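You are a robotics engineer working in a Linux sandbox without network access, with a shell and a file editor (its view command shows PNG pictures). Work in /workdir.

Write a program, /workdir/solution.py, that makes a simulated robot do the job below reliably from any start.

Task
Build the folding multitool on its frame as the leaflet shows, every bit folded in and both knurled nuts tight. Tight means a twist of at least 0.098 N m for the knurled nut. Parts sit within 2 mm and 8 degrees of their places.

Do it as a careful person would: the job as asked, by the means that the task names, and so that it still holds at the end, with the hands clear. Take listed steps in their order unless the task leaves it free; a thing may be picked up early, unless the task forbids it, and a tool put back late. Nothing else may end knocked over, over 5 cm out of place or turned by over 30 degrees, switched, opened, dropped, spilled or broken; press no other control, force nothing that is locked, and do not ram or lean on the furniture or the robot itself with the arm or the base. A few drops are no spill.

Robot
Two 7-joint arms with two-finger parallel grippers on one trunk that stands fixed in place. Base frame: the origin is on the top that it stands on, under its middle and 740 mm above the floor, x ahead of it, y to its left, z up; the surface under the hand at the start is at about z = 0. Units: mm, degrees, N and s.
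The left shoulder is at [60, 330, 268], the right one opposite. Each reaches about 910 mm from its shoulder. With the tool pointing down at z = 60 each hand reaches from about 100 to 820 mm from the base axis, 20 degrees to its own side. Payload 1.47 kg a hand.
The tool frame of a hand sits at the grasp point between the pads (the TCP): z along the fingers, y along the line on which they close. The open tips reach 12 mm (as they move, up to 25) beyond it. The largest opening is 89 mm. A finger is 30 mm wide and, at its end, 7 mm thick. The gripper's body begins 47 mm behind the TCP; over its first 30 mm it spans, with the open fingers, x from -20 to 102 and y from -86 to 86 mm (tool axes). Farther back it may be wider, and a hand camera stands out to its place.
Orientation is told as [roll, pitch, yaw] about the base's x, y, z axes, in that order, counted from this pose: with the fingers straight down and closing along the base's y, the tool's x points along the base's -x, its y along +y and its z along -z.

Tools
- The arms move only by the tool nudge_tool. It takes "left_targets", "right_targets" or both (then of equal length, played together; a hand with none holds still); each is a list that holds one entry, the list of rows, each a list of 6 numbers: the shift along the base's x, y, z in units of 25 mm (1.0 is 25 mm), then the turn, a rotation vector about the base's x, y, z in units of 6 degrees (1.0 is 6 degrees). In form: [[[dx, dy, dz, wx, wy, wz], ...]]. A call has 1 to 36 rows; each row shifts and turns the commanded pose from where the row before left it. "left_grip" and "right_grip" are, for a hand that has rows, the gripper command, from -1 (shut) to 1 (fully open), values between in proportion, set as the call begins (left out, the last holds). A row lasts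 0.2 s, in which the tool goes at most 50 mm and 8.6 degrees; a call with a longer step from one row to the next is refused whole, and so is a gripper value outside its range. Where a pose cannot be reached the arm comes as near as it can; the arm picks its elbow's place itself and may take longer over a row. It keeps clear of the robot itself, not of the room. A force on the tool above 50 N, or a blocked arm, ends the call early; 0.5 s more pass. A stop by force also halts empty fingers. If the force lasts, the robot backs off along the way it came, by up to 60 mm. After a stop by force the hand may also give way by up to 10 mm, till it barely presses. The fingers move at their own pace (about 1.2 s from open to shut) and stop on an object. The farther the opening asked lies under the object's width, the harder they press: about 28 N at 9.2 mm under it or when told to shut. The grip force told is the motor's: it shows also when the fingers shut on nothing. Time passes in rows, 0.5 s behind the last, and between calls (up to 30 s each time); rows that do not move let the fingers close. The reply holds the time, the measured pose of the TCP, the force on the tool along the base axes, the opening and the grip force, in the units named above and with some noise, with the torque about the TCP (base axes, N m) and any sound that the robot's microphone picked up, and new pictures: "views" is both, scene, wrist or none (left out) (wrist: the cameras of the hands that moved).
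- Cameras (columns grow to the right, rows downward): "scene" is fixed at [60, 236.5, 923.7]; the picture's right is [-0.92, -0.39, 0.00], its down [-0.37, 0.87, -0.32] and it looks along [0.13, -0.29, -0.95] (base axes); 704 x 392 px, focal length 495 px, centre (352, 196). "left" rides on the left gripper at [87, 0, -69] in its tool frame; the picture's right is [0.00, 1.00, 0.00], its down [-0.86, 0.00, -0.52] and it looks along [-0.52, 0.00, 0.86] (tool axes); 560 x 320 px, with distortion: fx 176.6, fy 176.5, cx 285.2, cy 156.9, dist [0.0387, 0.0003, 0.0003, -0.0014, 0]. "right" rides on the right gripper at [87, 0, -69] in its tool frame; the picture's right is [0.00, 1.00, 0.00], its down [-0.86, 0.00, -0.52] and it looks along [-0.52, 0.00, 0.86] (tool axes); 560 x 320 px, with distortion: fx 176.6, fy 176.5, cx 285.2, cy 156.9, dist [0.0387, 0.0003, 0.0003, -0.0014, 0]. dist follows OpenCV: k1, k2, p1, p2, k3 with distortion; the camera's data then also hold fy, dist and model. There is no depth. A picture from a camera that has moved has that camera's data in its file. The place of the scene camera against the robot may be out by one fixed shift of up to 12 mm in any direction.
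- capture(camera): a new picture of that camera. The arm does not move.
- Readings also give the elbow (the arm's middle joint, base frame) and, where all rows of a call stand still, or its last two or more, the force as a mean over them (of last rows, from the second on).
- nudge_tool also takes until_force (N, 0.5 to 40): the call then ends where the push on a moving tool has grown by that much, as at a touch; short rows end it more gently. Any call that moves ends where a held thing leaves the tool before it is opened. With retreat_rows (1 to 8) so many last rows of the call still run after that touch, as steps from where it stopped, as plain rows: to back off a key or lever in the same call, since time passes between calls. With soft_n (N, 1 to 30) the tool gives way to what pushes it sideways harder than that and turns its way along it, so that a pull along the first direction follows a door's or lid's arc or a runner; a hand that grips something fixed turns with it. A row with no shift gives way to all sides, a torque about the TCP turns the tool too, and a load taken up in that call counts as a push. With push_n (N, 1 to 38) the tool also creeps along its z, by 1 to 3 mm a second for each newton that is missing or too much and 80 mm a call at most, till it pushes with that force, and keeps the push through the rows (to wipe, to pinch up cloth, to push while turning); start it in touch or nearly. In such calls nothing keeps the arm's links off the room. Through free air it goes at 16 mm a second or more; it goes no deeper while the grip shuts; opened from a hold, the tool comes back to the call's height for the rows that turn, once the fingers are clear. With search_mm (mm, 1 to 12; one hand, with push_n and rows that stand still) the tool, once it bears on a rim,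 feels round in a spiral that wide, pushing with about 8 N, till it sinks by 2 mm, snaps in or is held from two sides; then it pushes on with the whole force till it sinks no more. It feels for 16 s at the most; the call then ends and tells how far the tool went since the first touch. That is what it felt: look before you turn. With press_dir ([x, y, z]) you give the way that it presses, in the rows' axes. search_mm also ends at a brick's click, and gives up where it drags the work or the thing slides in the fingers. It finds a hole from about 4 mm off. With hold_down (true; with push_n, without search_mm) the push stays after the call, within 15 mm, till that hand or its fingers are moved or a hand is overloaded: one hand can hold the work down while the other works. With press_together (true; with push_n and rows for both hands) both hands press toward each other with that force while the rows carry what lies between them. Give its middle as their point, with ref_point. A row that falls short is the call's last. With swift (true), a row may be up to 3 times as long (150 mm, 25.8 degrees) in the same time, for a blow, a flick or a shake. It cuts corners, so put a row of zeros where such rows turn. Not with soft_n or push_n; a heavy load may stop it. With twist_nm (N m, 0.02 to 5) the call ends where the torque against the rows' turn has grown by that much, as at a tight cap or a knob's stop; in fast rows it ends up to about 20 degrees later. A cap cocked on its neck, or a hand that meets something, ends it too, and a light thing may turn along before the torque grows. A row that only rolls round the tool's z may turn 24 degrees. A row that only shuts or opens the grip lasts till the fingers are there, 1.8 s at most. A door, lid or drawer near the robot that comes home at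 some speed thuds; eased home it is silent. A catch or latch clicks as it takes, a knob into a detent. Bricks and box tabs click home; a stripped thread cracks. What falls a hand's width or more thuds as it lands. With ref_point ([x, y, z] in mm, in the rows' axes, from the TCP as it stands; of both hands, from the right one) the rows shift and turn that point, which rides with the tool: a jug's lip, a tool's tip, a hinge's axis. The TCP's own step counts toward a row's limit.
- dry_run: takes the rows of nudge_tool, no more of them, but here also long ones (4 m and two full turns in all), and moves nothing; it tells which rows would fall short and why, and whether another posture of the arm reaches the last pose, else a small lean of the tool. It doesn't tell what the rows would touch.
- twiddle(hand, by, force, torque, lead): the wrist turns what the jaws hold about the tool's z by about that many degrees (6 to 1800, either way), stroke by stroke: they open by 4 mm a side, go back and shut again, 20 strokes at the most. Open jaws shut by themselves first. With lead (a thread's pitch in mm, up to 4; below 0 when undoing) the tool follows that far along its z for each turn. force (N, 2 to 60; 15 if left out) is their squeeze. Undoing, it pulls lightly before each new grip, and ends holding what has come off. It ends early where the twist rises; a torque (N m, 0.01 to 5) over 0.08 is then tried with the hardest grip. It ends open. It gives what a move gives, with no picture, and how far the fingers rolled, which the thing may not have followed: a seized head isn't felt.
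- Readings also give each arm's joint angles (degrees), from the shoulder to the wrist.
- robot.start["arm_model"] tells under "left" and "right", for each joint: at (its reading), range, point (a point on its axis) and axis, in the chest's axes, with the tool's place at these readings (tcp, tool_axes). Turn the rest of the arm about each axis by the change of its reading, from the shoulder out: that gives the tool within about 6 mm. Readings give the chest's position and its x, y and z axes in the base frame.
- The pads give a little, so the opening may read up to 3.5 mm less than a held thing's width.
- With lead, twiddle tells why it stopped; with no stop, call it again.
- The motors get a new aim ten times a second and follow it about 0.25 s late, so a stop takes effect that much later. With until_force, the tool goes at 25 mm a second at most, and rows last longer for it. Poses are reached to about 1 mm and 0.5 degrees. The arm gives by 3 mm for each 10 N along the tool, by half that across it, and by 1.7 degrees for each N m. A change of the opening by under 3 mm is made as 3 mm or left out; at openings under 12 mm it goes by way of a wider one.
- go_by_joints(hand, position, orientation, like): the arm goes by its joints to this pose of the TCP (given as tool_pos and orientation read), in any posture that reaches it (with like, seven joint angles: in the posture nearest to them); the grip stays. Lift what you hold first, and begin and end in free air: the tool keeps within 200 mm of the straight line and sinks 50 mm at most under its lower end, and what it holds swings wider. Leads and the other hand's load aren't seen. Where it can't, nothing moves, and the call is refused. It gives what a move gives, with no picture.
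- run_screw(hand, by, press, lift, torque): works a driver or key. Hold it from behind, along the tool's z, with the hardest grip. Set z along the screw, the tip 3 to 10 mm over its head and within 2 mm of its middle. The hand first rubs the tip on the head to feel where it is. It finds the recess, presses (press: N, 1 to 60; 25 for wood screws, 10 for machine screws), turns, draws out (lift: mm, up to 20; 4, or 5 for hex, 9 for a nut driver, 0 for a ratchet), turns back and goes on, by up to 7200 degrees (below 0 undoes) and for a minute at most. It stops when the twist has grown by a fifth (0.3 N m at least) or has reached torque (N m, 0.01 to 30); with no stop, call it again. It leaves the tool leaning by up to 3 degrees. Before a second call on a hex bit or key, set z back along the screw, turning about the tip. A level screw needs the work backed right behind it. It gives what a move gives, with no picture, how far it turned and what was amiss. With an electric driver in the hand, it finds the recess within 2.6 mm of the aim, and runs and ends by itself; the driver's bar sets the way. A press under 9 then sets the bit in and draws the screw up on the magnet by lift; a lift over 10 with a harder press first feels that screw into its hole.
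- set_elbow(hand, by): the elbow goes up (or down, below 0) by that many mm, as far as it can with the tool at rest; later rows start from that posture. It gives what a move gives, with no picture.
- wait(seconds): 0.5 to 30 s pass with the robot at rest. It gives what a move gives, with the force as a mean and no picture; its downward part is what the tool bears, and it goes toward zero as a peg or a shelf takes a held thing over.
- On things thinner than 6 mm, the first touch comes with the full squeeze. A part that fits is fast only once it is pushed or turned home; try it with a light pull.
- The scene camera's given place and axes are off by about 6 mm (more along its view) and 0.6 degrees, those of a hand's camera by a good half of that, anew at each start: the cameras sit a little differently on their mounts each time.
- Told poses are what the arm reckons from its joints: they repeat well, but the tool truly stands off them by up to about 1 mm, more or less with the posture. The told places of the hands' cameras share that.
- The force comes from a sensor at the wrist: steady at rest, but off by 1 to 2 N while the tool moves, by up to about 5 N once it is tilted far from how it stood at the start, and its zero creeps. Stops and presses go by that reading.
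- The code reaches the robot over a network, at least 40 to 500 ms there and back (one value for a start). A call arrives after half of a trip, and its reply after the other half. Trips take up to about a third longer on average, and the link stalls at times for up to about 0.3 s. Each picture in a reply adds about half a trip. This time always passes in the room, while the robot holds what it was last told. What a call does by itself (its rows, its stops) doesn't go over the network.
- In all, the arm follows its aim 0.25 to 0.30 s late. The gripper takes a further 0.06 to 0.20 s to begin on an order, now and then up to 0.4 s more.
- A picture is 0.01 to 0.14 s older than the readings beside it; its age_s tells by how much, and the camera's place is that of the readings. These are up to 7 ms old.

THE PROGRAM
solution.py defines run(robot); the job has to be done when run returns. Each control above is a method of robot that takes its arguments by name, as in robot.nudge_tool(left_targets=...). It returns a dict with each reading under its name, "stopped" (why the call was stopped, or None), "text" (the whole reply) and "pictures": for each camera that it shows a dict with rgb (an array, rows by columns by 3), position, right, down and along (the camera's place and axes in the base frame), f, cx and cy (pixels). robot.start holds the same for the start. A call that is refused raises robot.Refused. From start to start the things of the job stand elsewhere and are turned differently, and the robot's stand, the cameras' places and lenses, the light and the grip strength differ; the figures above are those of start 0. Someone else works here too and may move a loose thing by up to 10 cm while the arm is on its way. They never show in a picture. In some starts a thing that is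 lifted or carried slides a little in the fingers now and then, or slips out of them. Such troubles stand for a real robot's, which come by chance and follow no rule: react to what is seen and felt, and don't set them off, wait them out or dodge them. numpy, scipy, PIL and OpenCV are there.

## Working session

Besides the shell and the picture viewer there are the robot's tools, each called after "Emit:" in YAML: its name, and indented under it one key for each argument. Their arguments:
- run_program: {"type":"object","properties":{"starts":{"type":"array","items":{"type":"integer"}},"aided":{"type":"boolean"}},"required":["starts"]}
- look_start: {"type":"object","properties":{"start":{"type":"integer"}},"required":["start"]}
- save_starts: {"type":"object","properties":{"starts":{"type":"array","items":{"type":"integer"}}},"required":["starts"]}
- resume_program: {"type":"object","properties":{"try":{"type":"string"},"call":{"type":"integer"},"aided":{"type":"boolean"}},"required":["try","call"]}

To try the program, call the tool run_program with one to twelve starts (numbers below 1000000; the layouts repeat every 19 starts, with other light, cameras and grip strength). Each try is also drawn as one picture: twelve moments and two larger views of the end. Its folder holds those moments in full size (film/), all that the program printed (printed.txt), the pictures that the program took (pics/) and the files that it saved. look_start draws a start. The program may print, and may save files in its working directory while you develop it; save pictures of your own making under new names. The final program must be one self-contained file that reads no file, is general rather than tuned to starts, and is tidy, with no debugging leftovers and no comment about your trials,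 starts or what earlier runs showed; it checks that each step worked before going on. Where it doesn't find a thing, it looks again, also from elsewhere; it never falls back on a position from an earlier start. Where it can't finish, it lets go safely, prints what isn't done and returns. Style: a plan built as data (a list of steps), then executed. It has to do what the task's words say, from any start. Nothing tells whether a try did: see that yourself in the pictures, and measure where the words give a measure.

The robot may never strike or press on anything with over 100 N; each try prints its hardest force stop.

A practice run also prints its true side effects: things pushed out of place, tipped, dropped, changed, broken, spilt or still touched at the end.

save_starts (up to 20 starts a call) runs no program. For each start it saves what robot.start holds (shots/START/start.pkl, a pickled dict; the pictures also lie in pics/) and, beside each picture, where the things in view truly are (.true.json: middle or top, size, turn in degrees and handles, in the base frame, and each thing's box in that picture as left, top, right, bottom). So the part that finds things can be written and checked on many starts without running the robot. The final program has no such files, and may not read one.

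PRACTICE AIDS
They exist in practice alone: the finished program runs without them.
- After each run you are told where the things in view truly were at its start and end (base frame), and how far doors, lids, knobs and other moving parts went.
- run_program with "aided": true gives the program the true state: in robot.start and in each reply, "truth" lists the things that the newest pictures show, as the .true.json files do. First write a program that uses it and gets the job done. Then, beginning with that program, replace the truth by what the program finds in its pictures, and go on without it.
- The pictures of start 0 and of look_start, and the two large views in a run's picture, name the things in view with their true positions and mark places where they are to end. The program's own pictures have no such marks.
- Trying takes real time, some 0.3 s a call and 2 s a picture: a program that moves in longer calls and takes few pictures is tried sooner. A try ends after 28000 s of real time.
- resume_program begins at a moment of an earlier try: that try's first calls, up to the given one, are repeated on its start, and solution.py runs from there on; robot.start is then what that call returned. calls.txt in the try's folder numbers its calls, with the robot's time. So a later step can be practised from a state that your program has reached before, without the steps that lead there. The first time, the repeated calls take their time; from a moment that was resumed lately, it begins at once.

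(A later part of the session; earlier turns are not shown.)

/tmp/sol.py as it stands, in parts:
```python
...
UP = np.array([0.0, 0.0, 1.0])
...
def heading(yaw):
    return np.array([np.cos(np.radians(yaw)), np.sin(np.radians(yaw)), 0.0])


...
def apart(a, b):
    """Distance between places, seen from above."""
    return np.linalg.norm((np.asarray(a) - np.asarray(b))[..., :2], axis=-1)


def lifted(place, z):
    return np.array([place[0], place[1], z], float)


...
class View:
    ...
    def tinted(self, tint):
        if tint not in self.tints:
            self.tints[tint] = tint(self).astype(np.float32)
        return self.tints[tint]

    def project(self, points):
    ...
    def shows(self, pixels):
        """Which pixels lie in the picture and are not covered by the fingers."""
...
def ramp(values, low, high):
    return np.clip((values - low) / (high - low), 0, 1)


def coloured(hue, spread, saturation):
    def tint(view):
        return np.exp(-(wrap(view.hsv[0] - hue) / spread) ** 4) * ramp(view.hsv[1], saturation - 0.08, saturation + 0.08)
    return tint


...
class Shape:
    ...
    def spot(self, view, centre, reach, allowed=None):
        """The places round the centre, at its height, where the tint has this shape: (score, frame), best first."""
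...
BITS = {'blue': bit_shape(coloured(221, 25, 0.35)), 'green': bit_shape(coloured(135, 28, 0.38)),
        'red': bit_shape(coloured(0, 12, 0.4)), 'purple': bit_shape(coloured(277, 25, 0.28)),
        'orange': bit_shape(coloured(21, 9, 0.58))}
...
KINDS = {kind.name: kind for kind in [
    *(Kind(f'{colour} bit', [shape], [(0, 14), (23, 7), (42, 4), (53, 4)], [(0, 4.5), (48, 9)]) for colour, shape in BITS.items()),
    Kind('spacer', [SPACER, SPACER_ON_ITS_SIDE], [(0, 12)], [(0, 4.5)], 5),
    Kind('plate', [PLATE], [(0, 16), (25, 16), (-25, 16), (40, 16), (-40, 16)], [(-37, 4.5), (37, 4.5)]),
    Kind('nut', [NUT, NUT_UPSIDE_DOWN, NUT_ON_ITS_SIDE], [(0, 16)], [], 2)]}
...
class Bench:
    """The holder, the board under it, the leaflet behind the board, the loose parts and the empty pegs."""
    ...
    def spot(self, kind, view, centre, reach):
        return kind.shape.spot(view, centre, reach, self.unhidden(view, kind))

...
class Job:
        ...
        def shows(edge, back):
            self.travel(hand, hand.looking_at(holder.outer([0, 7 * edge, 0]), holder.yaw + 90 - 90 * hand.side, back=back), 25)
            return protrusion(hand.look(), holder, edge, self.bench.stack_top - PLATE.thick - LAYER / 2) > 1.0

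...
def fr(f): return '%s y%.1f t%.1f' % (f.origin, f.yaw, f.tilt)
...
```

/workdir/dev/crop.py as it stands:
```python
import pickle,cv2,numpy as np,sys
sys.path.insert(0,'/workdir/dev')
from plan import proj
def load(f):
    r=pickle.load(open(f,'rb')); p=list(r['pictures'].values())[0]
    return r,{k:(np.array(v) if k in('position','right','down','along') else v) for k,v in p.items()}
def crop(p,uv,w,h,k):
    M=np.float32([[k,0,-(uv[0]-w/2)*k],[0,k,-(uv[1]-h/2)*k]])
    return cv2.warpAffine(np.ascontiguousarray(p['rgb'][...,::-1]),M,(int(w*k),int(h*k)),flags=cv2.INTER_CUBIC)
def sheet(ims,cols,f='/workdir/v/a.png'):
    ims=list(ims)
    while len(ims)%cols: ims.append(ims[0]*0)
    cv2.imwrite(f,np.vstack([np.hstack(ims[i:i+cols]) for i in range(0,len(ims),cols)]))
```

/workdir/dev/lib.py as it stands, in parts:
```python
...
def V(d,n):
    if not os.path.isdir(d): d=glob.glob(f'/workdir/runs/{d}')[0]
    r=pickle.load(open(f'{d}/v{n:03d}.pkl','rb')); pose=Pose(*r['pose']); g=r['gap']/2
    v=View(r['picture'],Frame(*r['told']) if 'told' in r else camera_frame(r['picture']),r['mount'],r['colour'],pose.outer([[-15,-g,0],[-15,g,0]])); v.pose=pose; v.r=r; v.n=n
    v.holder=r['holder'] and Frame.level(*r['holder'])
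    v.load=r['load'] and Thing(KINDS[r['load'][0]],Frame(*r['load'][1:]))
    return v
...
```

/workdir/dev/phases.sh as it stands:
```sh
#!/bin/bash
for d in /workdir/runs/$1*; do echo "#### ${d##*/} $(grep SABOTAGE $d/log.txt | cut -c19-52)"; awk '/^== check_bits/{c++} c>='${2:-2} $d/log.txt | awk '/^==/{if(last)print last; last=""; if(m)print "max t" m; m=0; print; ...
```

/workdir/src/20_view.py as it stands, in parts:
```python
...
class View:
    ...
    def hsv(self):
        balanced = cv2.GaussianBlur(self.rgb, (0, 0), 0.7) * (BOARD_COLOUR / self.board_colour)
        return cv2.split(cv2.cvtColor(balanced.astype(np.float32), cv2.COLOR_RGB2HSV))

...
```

```bash
cd /workdir; dev/phases.sh 040 2 | cut -c1-1500
```

```text
#### 040_start57 'orange bit', 'angle': -22.0, 'lat
== check_bits|PROT 0.30|PROT 2.28|PROT 1.95|TROUBLE a bit sticks out beside the plate; slacken 1| b3 g1 r3 p1 o-15 z45 t0; slacken -1| b3 g1 r3 p1 o-15 z45 t0; tuck_in 0| b3 g1 r3 p1 o-6 z45 t0; tuck_in -1| b3 g1 r2 p1 o-6 z45 t0; tuck_in 1| b2 g-1 r2 p-2 o-5 z45 t0; tighten 1| b4 g0 r3 p-1 o-4 z45 t0; tighten -1| b4 g0 r3 p-1 o-4 z45 t0; check_bits|PROT 0.38|PROT 0.54; withdraw|
#### 040_start59 'red bit', 'angle': 28.0, 'late': 
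== check_bits|PROT 2.17|PROT 2.71|TROUBLE a bit sticks out beside the plate; slacken 1| b1 g0 r24 p0 o1 z45 t0; slacken -1| b1 g0 r24 p-1 o1 z45 t0; tuck_in 0| b0 g0 r6 p-1 o-6 z45 t0; tuck_in -1| b1 g0 r5 p1 o-7 z45 t0; tuck_in 1| b1 g0 r5 p1 o-4 z45 t0; tighten 1| b0 g0 r5 p1 o-4 z45 t0; tighten -1| b1 g0 r5 p1 o-4 z45 t0; check_bits|PROT 0.58|PROT 0.43; withdraw|
#### 040_start60 'purple bit', 'angle': 22.0, 'late
== check_bits|PROT 0.86|PROT 3.41|PROT 3.43|TROUBLE a bit sticks out beside the plate; slacken 1| b0 g-1 r0 p22 o3 z45 t0; slacken -1| b-1 g-1 r-1 p22 o2 z45 t0; tuck_in 0| b-1 g-2 r-1 p6 o4 z45 t0; tuck_in -1| b-1 g-2 r-1 p6 o4 z45 t0; tuck_in 1| b0 g-2 r11 p2 o11 z45 t0; tighten 1| b-1 g-2 r10 p3 o11 z45 t0; tighten -1| b-1 g-2 r10 p2 o10 z45 t0; check_bits|PROT 3.64|PROT 2.99|TROUBLE a bit sticks out beside the plate; slacken 1| b0 g-2 r11 p3 o11 z45 t0; slacken -1| b0 g-2 r10 p3 o11 z45 t0; tuck_in 0| b-1 g-2 r6 p3 o7 z45 t0; tuck_in -1| b-1 g-2 r6 p4 o5 z45 t0; tuck_in 1| b-1 g-2 r8 p3 o6 z45 t0; tighten 1| b-1 g-2 r8 p3 o6 z45 t0; tighten -1| b-1 g-3 r8 p3 o6 z45 t0; check_bits|PROT 1.88|PROT 1.26|TROUBLE a bit sticks out beside the plate; withdraw; get_ready; withdraw|
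#### 040_start62 'purple bit', 'angle': -22.0, 'lat
== check_bits|PROT 3.12|PROT 1.79|TROUBLE a bit sticks out beside the plate; slacken 1| b1 g1 r1 p-17 o-1 z45 t0; slacken -1| b1 g1 r1 p-17 o-1 z45 t0; tuck_in 0| b1 g1 r1 p-6 o-1 z45 t0; tuck_in -1| b1 g1 r1 p1 o-1 z45 t0; tuck_in 1| b1 g1 r1 p-1 o-1 z45 t0; tighten 1| b1 g1 r1 p-1 o-1 z45 t0; tighten -1| b1 g1 r1 p-1 o-1 z45 t0; check_bits|PROT 0.58|PROT 0.23; withdraw|
#### 040_start64 'orange bit', 'angle': -16.0, 'lat
== check_bits|PROT 7.14|PROT 0.73|PROT 6.66|PROT 1.97|TROUBLE a bit sticks out beside the plate; slacken 1| b-1 g0 r2 p0 o-15 z45 t0; slacken -1| b0 g0 r2 p0 o-15 z45 t0; tuck_in 0| b-1 g-1 r1 p-1 o-6 z45 t0; tuck_in -1; tuck_in 1| b-1 g-1 r1 p-1 o-4 z45 t0; tighten 1| b-1 g-1 r1 p-1 o-4 z45 t0; tighten -1| b0 g0 r2 p0 o-3 z45 t0; check_bits|PROT 0.35|PROT 6.60|PROT 1.59|TROUBLE a bit sticks out beside the plate; slacken 1| b-1 g0 r1 p0 o-4 z45 t0; slacken -1| b0 g0 r2 p0 o-3 z45 t0; tuck_in 0| b-1 g0 r1 p-1 o-4 z45 t0; tuck_in -1| b-1 g-1 r1 p-1 o-4 z45 t0; tuck_in 1| b-1 g-1 r1 p-1 o-3 z45 t0; tighten 1| b-1 g-1 r1 p-1 o-3 z45 t0|TROUBLE the nut does not come tight; tighten 1| b0 g0 r2 p0 o-2 z45 t0; tighten -1| b0 g0 r1 p0 o-2 z45 t0; check_bits|PROT 6.91|PROT 0.98|PROT 6.71|PROT 0.71; withdraw|
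#### 040_start66 'orange bit', 'angle': 16.0, 'late
== check_bits|PROT 1.93|PROT 2.21|TROUBLE a bit sticks out beside the plate; slacken 1| b-1 g1 r-1 p2 o15 z45 t0; slacken -1| b-1 g1 r-1 p1 o15 z45 t0; tuck_in 0| b-1 g1 r-2 p1 o7 z45 t0|max t3; tuck_in -1| b-1 g1 r-2 p1 o3 z45 t0; tuck_in 1| b-1 g0 r-2 p-1 o3 z45 t0; tighten 1| b-1 g0 r-2 p-1 o3 z45 t0; tighten -1| b-1 g0 r-2 p-1 o3 z45 t0; check_bits|PROT 0.29|PROT 0.36; withdraw|
#### 040_start70 'orange bit', 'angle': -16.0, 'lat
== check_bits|PROT 0.52|PROT 2.59|PROT 2.48|TROUBLE a bit sticks out beside the plate; slacken 1| b2 g1 r2 p1 o-13 z45 t0; slacken -1| b2 g0 r1 p0 o-14 z45 t0; tuck_in 0| b2 g0 r1 p0 o-6 z45 t0; tuck_in -1| b2 g1 r1 p1 o-6 z45 t0; tuck_in 1| b1 g1 r1 p0 o-4 z45 t0; tighten 1| b2 g1 r1 p1 o-4 z45 t0; tighten -1| b1 g1 r1 p0 o-4 z45 t0; check_bits|PROT 0.72|PROT 0.31; withdraw|
#### 040_start75 'orange bit', 'angle': 22.0, 'late
```

```bash
cd /workdir && awk '/^== thread orange/{c++} c>=1' runs/040_start75/log.txt | grep -E '^==|MEAS|STOCK|GRASP|TROUBLE' | cut -c1-170 | head -40; sed -n 75,190p src/50_bench.py
```

```text
== thread orange bit 1 4
GRASP left [250.13 190.8   14.5 ] 90 lean 0 gap 25 cost 0.4 True
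MEAS orange bit 0 True 1.85 [250.02 189.45  26.  ] y-89.0 t0.0 [53, 54] TRUE [250.0, 163.0, 24.0] y-90.0 t0
GRASP left [250.02 189.45  20.5 ] 91 lean 0 gap 25 cost -2.5 True
TROUBLE the orange bit slipped out of the fingers
== recover the orange bit slipped out of the fingers
STOCK [('oran', 0.39, 257, -28), ('oran', 0.22, 234, 137)]
== thread orange bit 1 4
STOCK [('oran', 0.38, 256, -29), ('oran', 0.26, 233, 137)]
GRASP left [308.05 -59.17  14.5 ] 150 lean 0 gap 15 cost 29.7 False
MEAS orange bit 0 False 0.38 [256.95 -29.67  20.  ] y-30.0 t0.0 [65, 66] TRUE [249.0, 120.0, 12.0] y-47.0 t180
TROUBLE the orange bit is not where it was seen
== recover the orange bit is not where it was seen
== thread orange bit 1 4
STOCK [('oran', 0.34, 256, -29), ('oran', 0.26, 234, 140)]
GRASP right [307.69 -58.98  14.5 ] -210 lean 0 gap 10 cost 30.3 False
MEAS orange bit 0 False 0.34 [256.6  -29.48  20.  ] y-30.0 t0.0 [72, 73] TRUE [249.0, 120.0, 12.0] y-47.0 t180
TROUBLE the orange bit is not where it was seen
== recover the orange bit is not where it was seen
== thread orange bit 1 4
STOCK [('oran', 0.46, 258, -28), ('oran', 0.34, 234, 139)]
GRASP left [307.28 -69.91  14.5 ] 140 lean 0 gap 10 cost 33.3 False
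MEAS orange bit 0 False 0.46 [258.25 -28.77  20.  ] y-40.0 t0.0 [79, 80] TRUE [249.0, 120.0, 12.0] y-47.0 t180
TROUBLE the orange bit is not where it was seen
== recover the orange bit is not where it was seen
== thread orange bit 1 4
STOCK [('oran', 0.4, 256, -28), ('oran', 0.24, 233, 139)]
GRASP right [307.51 -58.07  14.5 ] -30 lean 0 gap 15 cost 31.7 False
MEAS orange bit 0 False 0.40 [256.41 -28.57  20.  ] y-30.0 t0.0 [86, 87] TRUE [249.0, 120.0, 12.0] y-47.0 t180
TROUBLE the orange bit is not where it was seen
== recover the orange bit is not where it was seen
== thread orange bit 1 4
STOCK [('oran', 0.44, 257, -29), ('oran', 0.27, 233, 137)]
GRASP right [306.49 -70.48  14.5 ] -220 lean 0 gap 10 cost 34.9 False
MEAS orange bit 0 False 0.44 [257.47 -29.35  20.  ] y-40.0 t0.0 [93, 94] TRUE [249.0, 120.0, 12.0] y-47.0 t180
TROUBLE the orange bit is not where it was seen
== recover the orange bit is not where it was seen
== thread orange bit 1 4
STOCK [('oran', 0.43, 255, -28), ('oran', 0.25, 232, 138)]
GRASP left [305.13 -46.97  14.5 ] 160 lean 0 gap 10 cost 28.3 False
        def allowed(points):
            rays = points - eye
            free = (self.room(eye - rays * eye[2] / rays[..., 2:]) > -4) & (points[..., 0] > -30)
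            for foot, radius in zip(COLUMNS, (62, 72, 72)):
                share = ((foot - eye)[:2] * rays[..., :2]).sum(-1) / np.maximum(apart(rays, 0) ** 2, 1)
                free &= apart(eye + share.clip(0, 1)[..., None] * rays, foot) > radius
            for z in np.arange(HOLDER_TOP, POST_TOP + 6, 8):
                local = abs(self.holder.inner(eye + rays * (z - eye[2]) / rays[..., 2:]))
                if kind.name == 'plate':
                    free &= (local[..., 0] > 48) | (local[..., 1] > 11)
                elif kind.count > 1:
                    free &= apart(local, [POST_OFFSET, 0, 0]) > 10
            return free

        return allowed

    def spot(self, kind, view, centre, reach):
        return kind.shape.spot(view, centre, reach, self.unhidden(view, kind))

    def take_stock(self, views, kinds):
        """Note anew where the views suggest parts of these kinds."""
        for kind in kinds:
            found = []
            for view in views:
                below = lifted(view.camera.origin, 15 if kind.name == 'nut' else 20)
                for score, frame in self.spot(kind, view, below, 1.5 * view.camera.origin[2]):
                    slant = apart(frame.origin, below) / view.camera.origin[2]
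                    found.append(Thing(kind, frame, score * (1 - 0.15 * slant)))
            kept = []
            for thing in sorted(found, key=lambda thing: -thing.score):
                if all(apart(thing.frame.origin, other.frame.origin) > 26 for other in kept):
                    kept.append(thing)
            self.loose = [thing for thing in self.loose if thing.kind is not kind] + kept[:self.missing[kind] + 1]

    def likely(self, kind):
        """The loose things that are taken for parts of this kind."""
        things = sorted((thing for thing in self.loose if thing.kind is kind), key=lambda thing: -thing.score)
        return things[:self.missing[kind]]

    def locate(self, shape, rough, views):
        """A thing's frame, from a rough one, a view from above and one from the side.

        Most likely it lies level on something known; else it lies level at another height, or leans.
        """
        above, turning = views[0], [5] * bool(shape.period)
        long = shape.period and shape.up[2] > 0
        turns = [angle + flip for angle in (-8, -4, 0, 4, 8) for flip in range(0, shape.period, 180)]
        turns = turns if long else range(0, max(shape.period, 1), 15)
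        if not long:
            rough = Frame.level(lifted(rough.origin, max(rough.origin[2], self.ground(rough.origin) + shape.thick)), 0)
        frame = shape.search([rough.turned(angle) for angle in turns], disc(6, 0.8), [above])
        frame = shape.fit(frame, [above], [0, 1, *turning])
        ray = above.camera.origin - frame.origin
        ray /= ray[2]
        supports = np.unique([*self.ground(frame.origin + disc(8, 8)), PEG_TOP])
        resting = shape.search([frame], np.outer(supports + shape.thick - frame.origin[2], ray), views)
        rises = np.outer(np.arange(supports[0] + shape.thick, 66) - frame.origin[2], ray)
        choices = [(shape.fit(resting, views, [0, 1, *turning]), 0.0),
                   (shape.fit(shape.search([frame], rises, views), views, [0, 1, 2, *turning]), 0.08 if long else 0.15)]
        if long:
            choices.append((shape.search([frame.moved([0, 0, 0, 0, pitch, 0]) for pitch in range(-42, 43, 6)], rises, views), 0.1))
        best = max(choices, key=lambda choice: shape.merit(choice[0], views)[0] - choice[1])[0]
        return shape.fit(best, [above], [0, 1]) if best.tilt < 1 else best

    def measure(self, thing, views):
        """Find a thing anew in close views. Tells whether it is there."""
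        place, roughs = thing.frame.origin, []
        spots = [frame for view in views for _, frame in self.spot(thing.kind, view, place, 30)[:2]]
        for frame in spots + [Frame.level(place, thing.frame.yaw)]:
            if all(apart(frame.origin, other.origin) > 4 for other in roughs):
                roughs.append(frame)
        frames = {shape: max((self.locate(shape, rough, views) for rough in roughs),
                             key=lambda frame: shape.merit(frame, views)[0] - apart(frame.origin, place) / 150)
                  for shape in thing.kind.shapes}
        merits = {shape: shape.merit(frame, views)[0] for shape, frame in frames.items()}
        shape = nut_shape(frames, views) if NUT in frames else max(merits, key=merits.get)
        frame, merit = frames[shape], merits[shape]
        if shape is thing.shape and shape.up[2] == 0 and abs(wrap(frame.yaw - thing.frame.yaw)) > 90:
            frame = frame.turned(180)  # a roller's ends look much alike, and it does not swap them by itself
        if merit > 0.4:
            thing.score, thing.frame, thing.shape = 1 + merit, frame, shape
        return merit > 0.4

    def remove(self, thing):
        """A thing has been picked up; the pegs that it may have rested on stay."""
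        self.loose.remove(thing)
        foot = thing.frame.outer([0, 0, -thing.shape.thick])
        if thing.frame.tilt < 5 and abs(foot[2] - PEG_TOP) < 1:
            for x, radius in thing.kind.pegs:
                rim = thing.frame.outer(arc(x, radius, 0, z=1 - thing.shape.thick)[0])
                self.pegs = np.concatenate([self.pegs, self.holder.inner(rim)])

    def obstacles(self, but=None):
        """Points on top of everything that stands on the table."""
        posts = [arc(side * POST_OFFSET, 3 if self.missing[KINDS['plate']] else 8, 0, z=z - HOLDER_TOP)[0]
                 for side in (-1, 1) for z in (POST_TOP, POST_TOP + 4)]
        stack = lattice(np.arange(-44, 45, 4), (-7, 0, 7)).reshape(-1, 3) + (self.stack_top - HOLDER_TOP) * UP
        (left, right), (far, near) = BOARD_SIDES
        corners = [(left, far), (right, far), (right, near), (left, near)]
        rim = [wall(a, b, 0, BOARD_TOP - HOLDER_TOP, 4)[0] for a, b in zip(corners, np.roll(corners, 1, 0))]
        things = [thing.body() for kind in KINDS.values() for thing in self.likely(kind) if thing is not but]
        fixed = np.concatenate([HOLDER.points + BEVEL * UP, stack, self.pegs, *posts, *rim])
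        return np.concatenate([self.holder.outer(fixed), *things])

    def free_places(self):
        """Places on the board near the holder, the roomiest first."""
        obstacles = self.obstacles()
        places = self.holder.outer(lattice(np.arange(-90, 91, 15), (-105, -90, -75, 60, 70)).reshape(-1, 3))
        body = lattice((-45, -20, 0, 20, 45), (0,)).reshape(-1, 3) @ self.holder.axes.T

        def merit(place):
            room = apart(obstacles[:, None], place + body).min()
            return min(room, 40) - apart(place, self.holder.outer([0, -90, 0])) / 50

        return [lifted(place, BOARD_TOP) for place in sorted(places, key=merit, reverse=True)]
```

```bash
cd /workdir && sed -n 108,124p src/30_shape.py; sed -n 1,137p src/20_view.py | grep -n -A32 "^def coloured" | head -60; awk '/^== recover the orange bit slipped/{c++} c>=1' runs/040_start75/log.txt | grep -E 'view' | head -12 | tr '\n' ' '
```

```text
        plan = sample(view.tinted(self.tint), pixels) * valid
        size = self.strokes[0][2] / self.cell
        blobs = cv2.GaussianBlur(plan, (0, 0), 0.7 * size) - cv2.GaussianBlur(plan, (0, 0), 1.8 * size)
        blobs *= apart(grid, centre) < reach
        at = np.nonzero(blobs > max(0.03, np.sort(blobs, None)[-4000:][0]))
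        yaws, weights = self.templates
        window = (2 * self.cells + 1,) * 2
        inside, around = (sliding_window_view(np.pad(image, self.cells), window)[at].reshape(-1, weights.shape[2])
                          for image in (plan, plan + np.float32(0.3) * ~valid))
        scores = inside @ weights[:, 0].T - np.max([around @ weights[:, side].T for side in range(1, 5)], 0)
        places, best, spots = grid[at], scores.max(1), []
        while len(spots) < 8 and best.max(initial=0) > 0.15:
            i = best.argmax()
            spots.append((float(best[i]), Frame.level(places[i], yaws[scores[i].argmax()])))
            best[apart(places, places[i]) < 11] = 0
        return spots

120:def coloured(hue, spread, saturation):
121-    def tint(view):
122-        return np.exp(-(wrap(view.hsv[0] - hue) / spread) ** 4) * ramp(view.hsv[1], saturation - 0.08, saturation + 0.08)
123-    return tint
124-
125-
126-def wooden(view):
127-    """The holder's wood, with the slot in which the frame lies filled in."""
128-    return cv2.morphologyEx(coloured(35, 28, 0.22)(view).astype(np.float32), cv2.MORPH_CLOSE, np.ones((19, 19)))
129-
130-
131-def steely(view):
132-    return ramp(view.contrast, 0.08, 0.4) * ramp(view.hsv[1], 0.32, 0.2)
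133-
134-
135-def blackish(view):
136-    greenish = ramp(abs(wrap(view.hsv[0] - 140)), 70, 40) * ramp(view.hsv[1], 0.05, 0.12)
137-    return ramp(view.contrast, 0.0, -0.35) * ramp(view.hsv[1], 0.35, 0.22) * (1 - 0.7 * greenish)
  view 55   view 56   view 57   view 58   view 59   view 60   view 61   view 62   view 63   view 64   view 65   view 66 
```

```bash
cd /workdir && cat > dev/t_drop.py <<'E'
from lib import *
d='/workdir/runs/040_start75'
ims=[]
for n in range(55,65):
    v=V(d,n); p=np.array([231,139,14.]); uv=v.project(p)
    if v.shows(uv):
        b=Bench(); b.holder=v.holder
        sp=b.spot(KINDS['orange bit'],v,lifted(v.camera.origin,20),1.5*v.camera.origin[2])
        print(n,v.camera.origin.round(),uv.round(),[(round(float(s),2),*map(int,f.origin[:2]),f.yaw) for s,f in sp[:4]])
        a=crop({'rgb':v.rgb.astype('u1')},uv,90,90,3); t=(255*v.tinted(BITS['orange'].tint)).astype('u1')
        ims.append(np.vstack([a,crop({'rgb':np.dstack([t]*3)},uv,90,90,3)]))
cv2.imwrite('/tmp/a.png',np.hstack(ims[:4]))
E
python3 dev/t_drop.py
```

```text
55 [291. 101. 268.] [329.  82.] [(0.23, 234, 137, -50.00000000000001)]
57 [287. 151. 269.] [238.  59.] [(0.43, 257, -28, -40.00000000000002), (0.34, 268, -32, 160.0), (0.18, 235, 139, -40.00000000000002)]
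60 [288. 151. 270.] [239.  61.] [(0.42, 256, -29, -30.00000000000003), (0.37, 268, -34, 160.0), (0.27, 232, 139, -40.00000000000002), (0.23, 241, 132, 140.0)]
63 [290. 101. 268.] [329.  83.] [(0.27, 233, 137, -40.00000000000002)]
```

View /tmp/a.png

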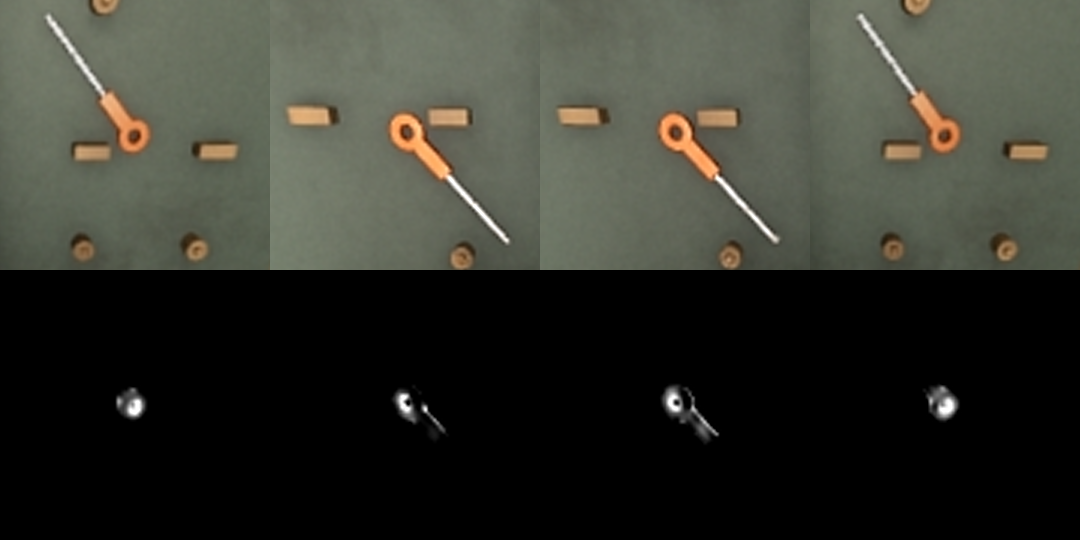

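```bash
cd /workdir && sed -n 1,75p src/20_view.py; cat > /tmp/t.py <<'E'
import sys; sys.path.insert(0,'/workdir/dev')
from lib import *
d='/workdir/runs/040_start75'
for n in (55,57):
    v=V(d,n)
    for name,p in (('eye',[231,139,14.]),('eye2',[234,141,14.]),('neck',[240,129,14.]),('holder',[246,-30,29.]),('holder',[274,-30,29.])):
        uv=v.project(np.array(p)).round().astype(int); print(n,name,[np.round(h[uv[1]-1:uv[1]+2,uv[0]-1:uv[0]+2].ravel()[::2],2) for h in v.hsv[:2]])
E
python3 /tmp/t.py
```

```text
# ---------------------------------------------------------------- pictures

BOARD_COLOUR = np.array([96, 110, 100], np.float32)


def sample(image, pixels, method=cv2.INTER_LINEAR):
    pixels = np.asarray(pixels, np.float32)
    grid = pixels if pixels.ndim == 3 else pixels[None]
    values = cv2.remap(image, grid[..., 0], grid[..., 1], method)
    return values if pixels.ndim == 3 else values[0]


def camera_frame(picture):
    axes = np.array([picture[key] for key in ('right', 'down', 'along')], float).T
    return Frame(picture['position'], Rotation.from_matrix(axes).as_matrix())


class View:
    """One picture with the camera that took it. The mount corrects the camera's told place."""

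    def __init__(self, picture, told, mount, board_colour=None, finger_corners=None):
        self.rgb = np.asarray(picture['rgb'], np.float32)
        self.told, self.camera = told, told.moved(mount)
        self.focal = np.array([picture['f'], picture.get('fy', picture['f'])])
        self.centre = np.array([picture['cx'], picture['cy']])
        self.lens = np.zeros(5) if picture.get('dist') is None else picture['dist']
        self.fingers = None if finger_corners is None else self.project(finger_corners)
        self.board_colour = self.greenest_colour() if board_colour is None else board_colour
        smooth = cv2.GaussianBlur(self.rgb, (0, 0), 0.6)
        self.du = cv2.Scharr(smooth, -1, 1, 0) / 32
        self.dv = cv2.Scharr(smooth, -1, 0, 1) / 32
        uu, vv, uv = ((a * b).sum(2) for a, b in ((self.du, self.du), (self.dv, self.dv), (self.du, self.dv)))
        grain = np.sqrt(np.percentile(uu + vv, 40)) + 0.7
        self.sway = np.dstack([uu - vv, 2 * uv]) / (uu + vv + (2.5 * grain) ** 2)[..., None]
        self.tints = {}

    def greenest_colour(self):
        """The colour of the green board, as this camera renders it."""
        pixels = self.project(lattice(np.arange(80, 460, 4), np.arange(-350, 350, 4)).reshape(-1, 3))
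        colours = sample(cv2.blur(self.rgb, (5, 5)), pixels[self.shows(pixels)]) + 1
        warmth = np.log(colours[:, 0] / colours[:, 1])
        return np.median(colours[warmth <= np.percentile(warmth, 10) + 0.1], 0)

    @cached_property
    def hsv(self):
        balanced = cv2.GaussianBlur(self.rgb, (0, 0), 0.7) * (BOARD_COLOUR / self.board_colour)
        return cv2.split(cv2.cvtColor(balanced.astype(np.float32), cv2.COLOR_RGB2HSV))

    @cached_property
    def contrast(self):
        """How much brighter each pixel is than its surroundings, in blue, where board and table are alike."""
        blue = self.rgb[..., 2]
        return np.log((cv2.GaussianBlur(blue, (0, 0), 0.7) + 5) / (cv2.medianBlur(blue.astype(np.uint8), 61) + 5.0))

    def tinted(self, tint):
        if tint not in self.tints:
            self.tints[tint] = tint(self).astype(np.float32)
        return self.tints[tint]

    def project(self, points):
        local = self.camera.inner(points)
        depth = np.maximum(local[..., 2], 1.0)
        x, y = local[..., 0] / depth, local[..., 1] / depth
        k1, k2, p1, p2, k3 = self.lens
        r = np.minimum(x * x + y * y, 9.0)
        gain = 1 + r * (k1 + r * (k2 + r * k3))
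        bent = np.stack([x * gain + 2 * p1 * x * y + p2 * (r + 2 * x * x),
                         y * gain + 2 * p2 * x * y + p1 * (r + 2 * y * y)], -1)
        return np.where((local[..., 2:] > 1) & (r[..., None] < 4), self.centre + self.focal * bent, -999.0)

    def shows(self, pixels):
        """Which pixels lie in the picture and are not covered by the fingers."""
        shown = ((pixels > 3) & (pixels < np.array(self.rgb.shape[1::-1]) - 4)).all(-1)
55 eye [array([23.83, 23.63, 22.58, 22.51, 22.84], dtype=float32), array([0.61, 0.66, 0.67, 0.62, 0.74], dtype=float32)]
55 eye2 [array([22.71, 23.11, 22.92, 23.35, 23.38], dtype=float32), array([0.54, 0.63, 0.58, 0.54, 0.63], dtype=float32)]
55 neck [array([26.58, 26.05, 25.78, 26.26, 25.59], dtype=float32), array([0.43, 0.43, 0.44, 0.46, 0.47], dtype=float32)]
55 holder [array([140.43, 139.81, 140.25, 139.85, 137.43], dtype=float32), array([0.13, 0.14, 0.14, 0.13, 0.13], dtype=float32)]
55 holder [array([130.53, 133.94, 128.76, 105.47,  99.17], dtype=float32), array([0.11, 0.11, 0.1 , 0.11, 0.1 ], dtype=float32)]
57 eye [array([23.99, 23.71, 23.02, 25.36, 23.52], dtype=float32), array([0.72, 0.46, 0.65, 0.66, 0.67], dtype=float32)]
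57 eye2 [array([25.85, 29.85, 26.57, 23.71, 27.61], dtype=float32), array([0.62, 0.44, 0.54, 0.46, 0.5 ], dtype=float32)]
57 neck [array([29.04, 29.7 , 28.9 , 27.66, 28.69], dtype=float32), array([0.5 , 0.54, 0.52, 0.49, 0.53], dtype=float32)]
57 holder [array([31.25, 30.56, 30.64, 31.57, 30.32], dtype=float32), array([0.44, 0.45, 0.45, 0.43, 0.46], dtype=float32)]
57 holder [array([30.7 , 30.56, 30.31, 30.05, 30.66], dtype=float32), array([0.47, 0.49, 0.48, 0.47, 0.48], dtype=float32)]
```

```bash
cd /workdir && nproc && cat > dev/t_tint.py <<'E'
from lib import *
from multiprocessing import Pool
def glaring(view): return ramp(cv2.GaussianBlur(view.rgb[...,0],(0,0),0.7),225,250)
def T1(view): return np.maximum(coloured(21,9,0.58)(view), glaring(view)*coloured(25,9,0.4)(view))
def T2(view):
    red=ramp(cv2.GaussianBlur(view.rgb[...,0],(0,0),0.7)/view.board_colour[0],1.9,2.2)
    return np.maximum(coloured(21,9,0.58)(view), np.maximum(red,glaring(view))*coloured(24,8,0.42)(view))
tints={'old':BITS['orange'].tint,'T1':T1,'T2':T2}
def one(d):
    out=[]
    for f in sorted(glob.glob(d+'/v*.pkl')):
        n=int(f[-7:-4]); r=pickle.load(open(f,'rb'))
        if r['holder'] is None or abs(r['pose'][0][2]-170)>3 or not r['mount'].any(): continue
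        v=V(d,n); b=Bench(); b.holder=v.holder
        T=[t for t in r['truth'] if 'orange' in t['name']]
        eye=None
        if T and T[0]['centre'][2]<30: eye=np.array(T[0]['centre'])-26.5*heading(T[0]['yaw'])
        elif T: continue
        row=[]
        for k,t in tints.items():
            BITS['orange'].tint=t
            sp=b.spot(KINDS['orange bit'],v,lifted(v.camera.origin,20),1.5*v.camera.origin[2])
            good=max([s for s,fr in sp if eye is not None and apart(fr.origin,eye)<14],default=0)
            bad=max([s for s,fr in sp if eye is None or apart(fr.origin,eye)>26],default=0)
            row+= [good,bad]
        vis=eye is not None and v.shows(v.project(eye)) and apart(eye,v.camera.origin)<250
        out.append((row,vis,v.board_colour))
    if not out: return d,None
    R=np.array([o[0] for o in out]); vis=np.array([o[1] for o in out])
    good=R[vis][:,::2] if vis.any() else np.zeros((1,3))
    return d,(good.min(0),good.max(0),R[:,1::2].max(0),out[0][2])
if __name__=='__main__':
    for d,r in Pool(4).map(one,sorted(glob.glob('/workdir/runs/'+sys.argv[1]))):
        if r: print(d[14:].ljust(12),'min',r[0],'max',r[1],'false',r[2],r[3].round())
E
python3 dev/t_tint.py '0[34][02489]_*' | awk '{k=$1; sub(/.*_/,"",k); if(!(k in s)||k=="start75"){s[k]=1; print}}'
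```

```text
2
030_start11  min [0.91 0.91 0.91] max [0.96 0.96 0.97] false [0.   0.18 0.2 ] [85. 94. 79.]
030_start17  min [0.34 0.37 0.46] max [0.88 0.88 0.9 ] false [0. 0. 0.] [ 93. 103.  91.]
030_start4   min [0.91 0.91 0.92] max [0.91 0.91 0.92] false [0.18 0.18 0.18] [79. 94. 83.]
030_start6   min [0. 0. 0.] max [0.9 0.9 0.9] false [0. 0. 0.] [ 98. 112. 100.]
030_start9   min [0.92 0.92 0.92] max [0.92 0.92 0.92] false [0.   0.   0.15] [ 84. 100.  86.]
032_start23  min [0.93 0.93 0.93] max [0.93 0.93 0.93] false [0. 0. 0.] [ 94. 113. 106.]
032_start25  min [0.93 0.93 0.93] max [0.93 0.93 0.93] false [0.   0.   0.15] [80. 91. 82.]
032_start26  min [0.92 0.92 0.93] max [0.94 0.94 0.94] false [0.   0.51 0.32] [73. 83. 73.]
032_start27  min [0.91 0.91 0.91] max [0.91 0.91 0.91] false [0. 0. 0.] [ 93. 105.  94.]
032_start28  min [0.47 0.47 0.51] max [0.94 0.94 0.94] false [0.   0.22 0.27] [63. 78. 72.]
032_start29  min [0.9 0.9 0.9] max [0.9  0.9  0.93] false [0. 0. 0.] [80. 88. 75.]
032_start30  min [0. 0. 0.] max [0.91 0.91 0.91] false [0. 0. 0.] [106. 115.  97.]
032_start31  min [0.93 0.93 0.95] max [0.93 0.93 0.95] false [0. 0. 0.] [81. 91. 79.]
032_start32  min [0.89 0.89 0.89] max [0.93 0.93 0.93] false [0. 0. 0.] [71. 79. 69.]
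032_start34  min [0.   0.17 0.56] max [0.91 0.91 0.91] false [0.  0.  0.2] [77. 83. 68.]
032_start35  min [0.  0.  0.3] max [0.87 0.87 0.87] false [0. 0. 0.] [ 96. 112. 103.]
032_start36  min [0.93 0.93 0.94] max [0.93 0.93 0.94] false [0.   0.   0.21] [55. 63. 54.]
034_start38  min [0.93 0.93 0.94] max [0.93 0.93 0.94] false [0. 0. 0.] [84. 95. 82.]
034_start39  min [0. 0. 0.] max [0.91 0.91 0.91] false [0.25 0.25 0.25] [ 96. 105.  89.]
034_start40  min [0.33 0.51 0.72] max [0.91 0.91 0.91] false [0.   0.   0.15] [84. 98. 87.]
034_start41  min [0.   0.18 0.29] max [0.9 0.9 0.9] false [0. 0. 0.] [ 89. 106.  92.]
034_start42  min [0.92 0.92 0.92] max [0.92 0.92 0.92] false [0. 0. 0.] [81. 96. 90.]
034_start43  min [0.92 0.92 0.92] max [0.92 0.92 0.92] false [0.   0.18 0.34] [68. 80. 74.]
034_start47  min [0.   0.   0.16] max [0.86 0.86 0.9 ] false [0. 0. 0.] [104. 116. 101.]
034_start52  min [0.87 0.87 0.9 ] max [0.87 0.87 0.9 ] false [0.   0.19 0.15] [ 89. 103.  91.]
034_start53  min [0.31 0.37 0.89] max [0.89 0.89 0.94] false [0.   0.   0.23] [65. 69. 57.]
034_start55  min [0. 0. 0.] max [0.86 0.86 0.88] false [0. 0. 0.] [ 91. 108.  95.]
034_start56  min [0.93 0.93 0.93] max [0.93 0.93 0.93] false [0.   0.   0.18] [68. 80. 72.]
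034_start87  min [0. 0. 0.] max [0.93 0.93 0.93] false [0.  0.  0.2] [74. 84. 70.]
038_start57  min [0. 0. 0.] max [0.91 0.91 0.91] false [0.   0.18 0.17] [81. 93. 84.]
038_start59  min [0.   0.   0.26] max [0.91 0.91 0.91] false [0.   0.   0.17] [ 90. 102.  92.]
038_start60  min [0.   0.16 0.18] max [0.82 0.82 0.82] false [0.   0.   0.23] [86. 93. 77.]
038_start62  min [0.9 0.9 0.9] max [0.9 0.9 0.9] false [0.   0.   0.23] [76. 92. 83.]
038_start64  min [0.92 0.92 0.93] max [0.92 0.92 0.93] false [0. 0. 0.] [70. 78. 66.]
038_start66  min [0.9  0.9  0.91] max [0.9  0.9  0.91] false [0.  0.2 0.3] [66. 77. 74.]
038_start70  min [0.82 0.82 0.82] max [0.9 0.9 0.9] false [0.   0.27 0.  ] [ 94. 106.  89.]
038_start75  min [0.75 0.75 0.75] max [0.91 0.91 0.93] false [0.19 0.19 0.19] [ 94. 102.  86.]
039_start75  min [0.   0.18 0.31] max [0.92 0.92 0.93] false [0. 0. 0.] [ 94. 102.  87.]
040_start75  min [0.   0.16 0.23] max [0.93 0.93 0.94] false [0.51 0.51 0.51] [ 94. 102.  87.]
```

```bash
cd /workdir && cat > dev/t_tint2.py <<'E'
from lib import *
ims=[]
for run in ('030_start6','032_start30','034_start39','034_start55','034_start87','038_start57','034_start47','032_start35'):
    d='/workdir/runs/'+run
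    for f in sorted(glob.glob(d+'/v*.pkl')):
        n=int(f[-7:-4]); r=pickle.load(open(f,'rb'))
        if r['holder'] is None or abs(r['pose'][0][2]-170)>3 or not r['mount'].any(): continue
        T=[t for t in r['truth'] if 'orange' in t['name']]
        if not T or T[0]['centre'][2]>30: continue
        v=V(d,n); eye=np.array(T[0]['centre'])-26.5*heading(T[0]['yaw'])
        if not(v.shows(v.project(eye)) and apart(eye,v.camera.origin)<250): continue
        b=Bench(); b.holder=v.holder
        sp=b.spot(KINDS['orange bit'],v,lifted(v.camera.origin,20),1.5*v.camera.origin[2])
        if max([s for s,fr in sp if apart(fr.origin,eye)<14],default=0)<0.1:
            q=v.project(eye+2*UP+11*heading(T[0]['yaw'])); i,j=q.round().astype(int)
            print(run,n,v.rgb[j,i],[round(float(h[j,i]),2) for h in v.hsv],v.board_colour.round(),(eye-v.camera.origin).round())
            ims.append(crop({'rgb':v.rgb.astype('u1')},q,100,100,2)); break
cv2.imwrite('/tmp/a.png',np.vstack([np.hstack(ims[:4]),np.hstack(ims[4:8])]))
E
python3 dev/t_tint2.py
```

```text
030_start6 23 [152. 134. 111.] [36.46, 0.25, 138.3] [106. 118. 107.] [  12.  -39. -240.]
032_start30 23 [188. 174. 153.] [34.45, 0.08, 197.42] [ 92. 101.  85.] [ -46.  -35. -245.]
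034_start39 62 [129. 110.  86.] [34.85, 0.26, 132.97] [ 94. 103.  89.] [ -12.  -35. -251.]
034_start55 10 [226. 191. 147.] [28.63, 0.35, 234.42] [ 91. 108.  95.] [ -38.   39. -246.]
034_start87 23 [204. 190. 169.] [33.79, 0.06, 220.87] [89. 98. 82.] [ -41.  -39. -247.]
038_start57 23 [204. 191. 184.] [29.97, 0.09, 218.16] [ 90. 102.  93.] [ -41.  -37. -245.]
034_start47 10 [255. 194. 137.] [28.42, 0.42, 234.79] [104. 116. 101.] [ -41.   39. -243.]
032_start35 65 [255. 244. 200.] [37.62, 0.31, 261.58] [ 93. 115. 110.] [  16.    9. -239.]
```

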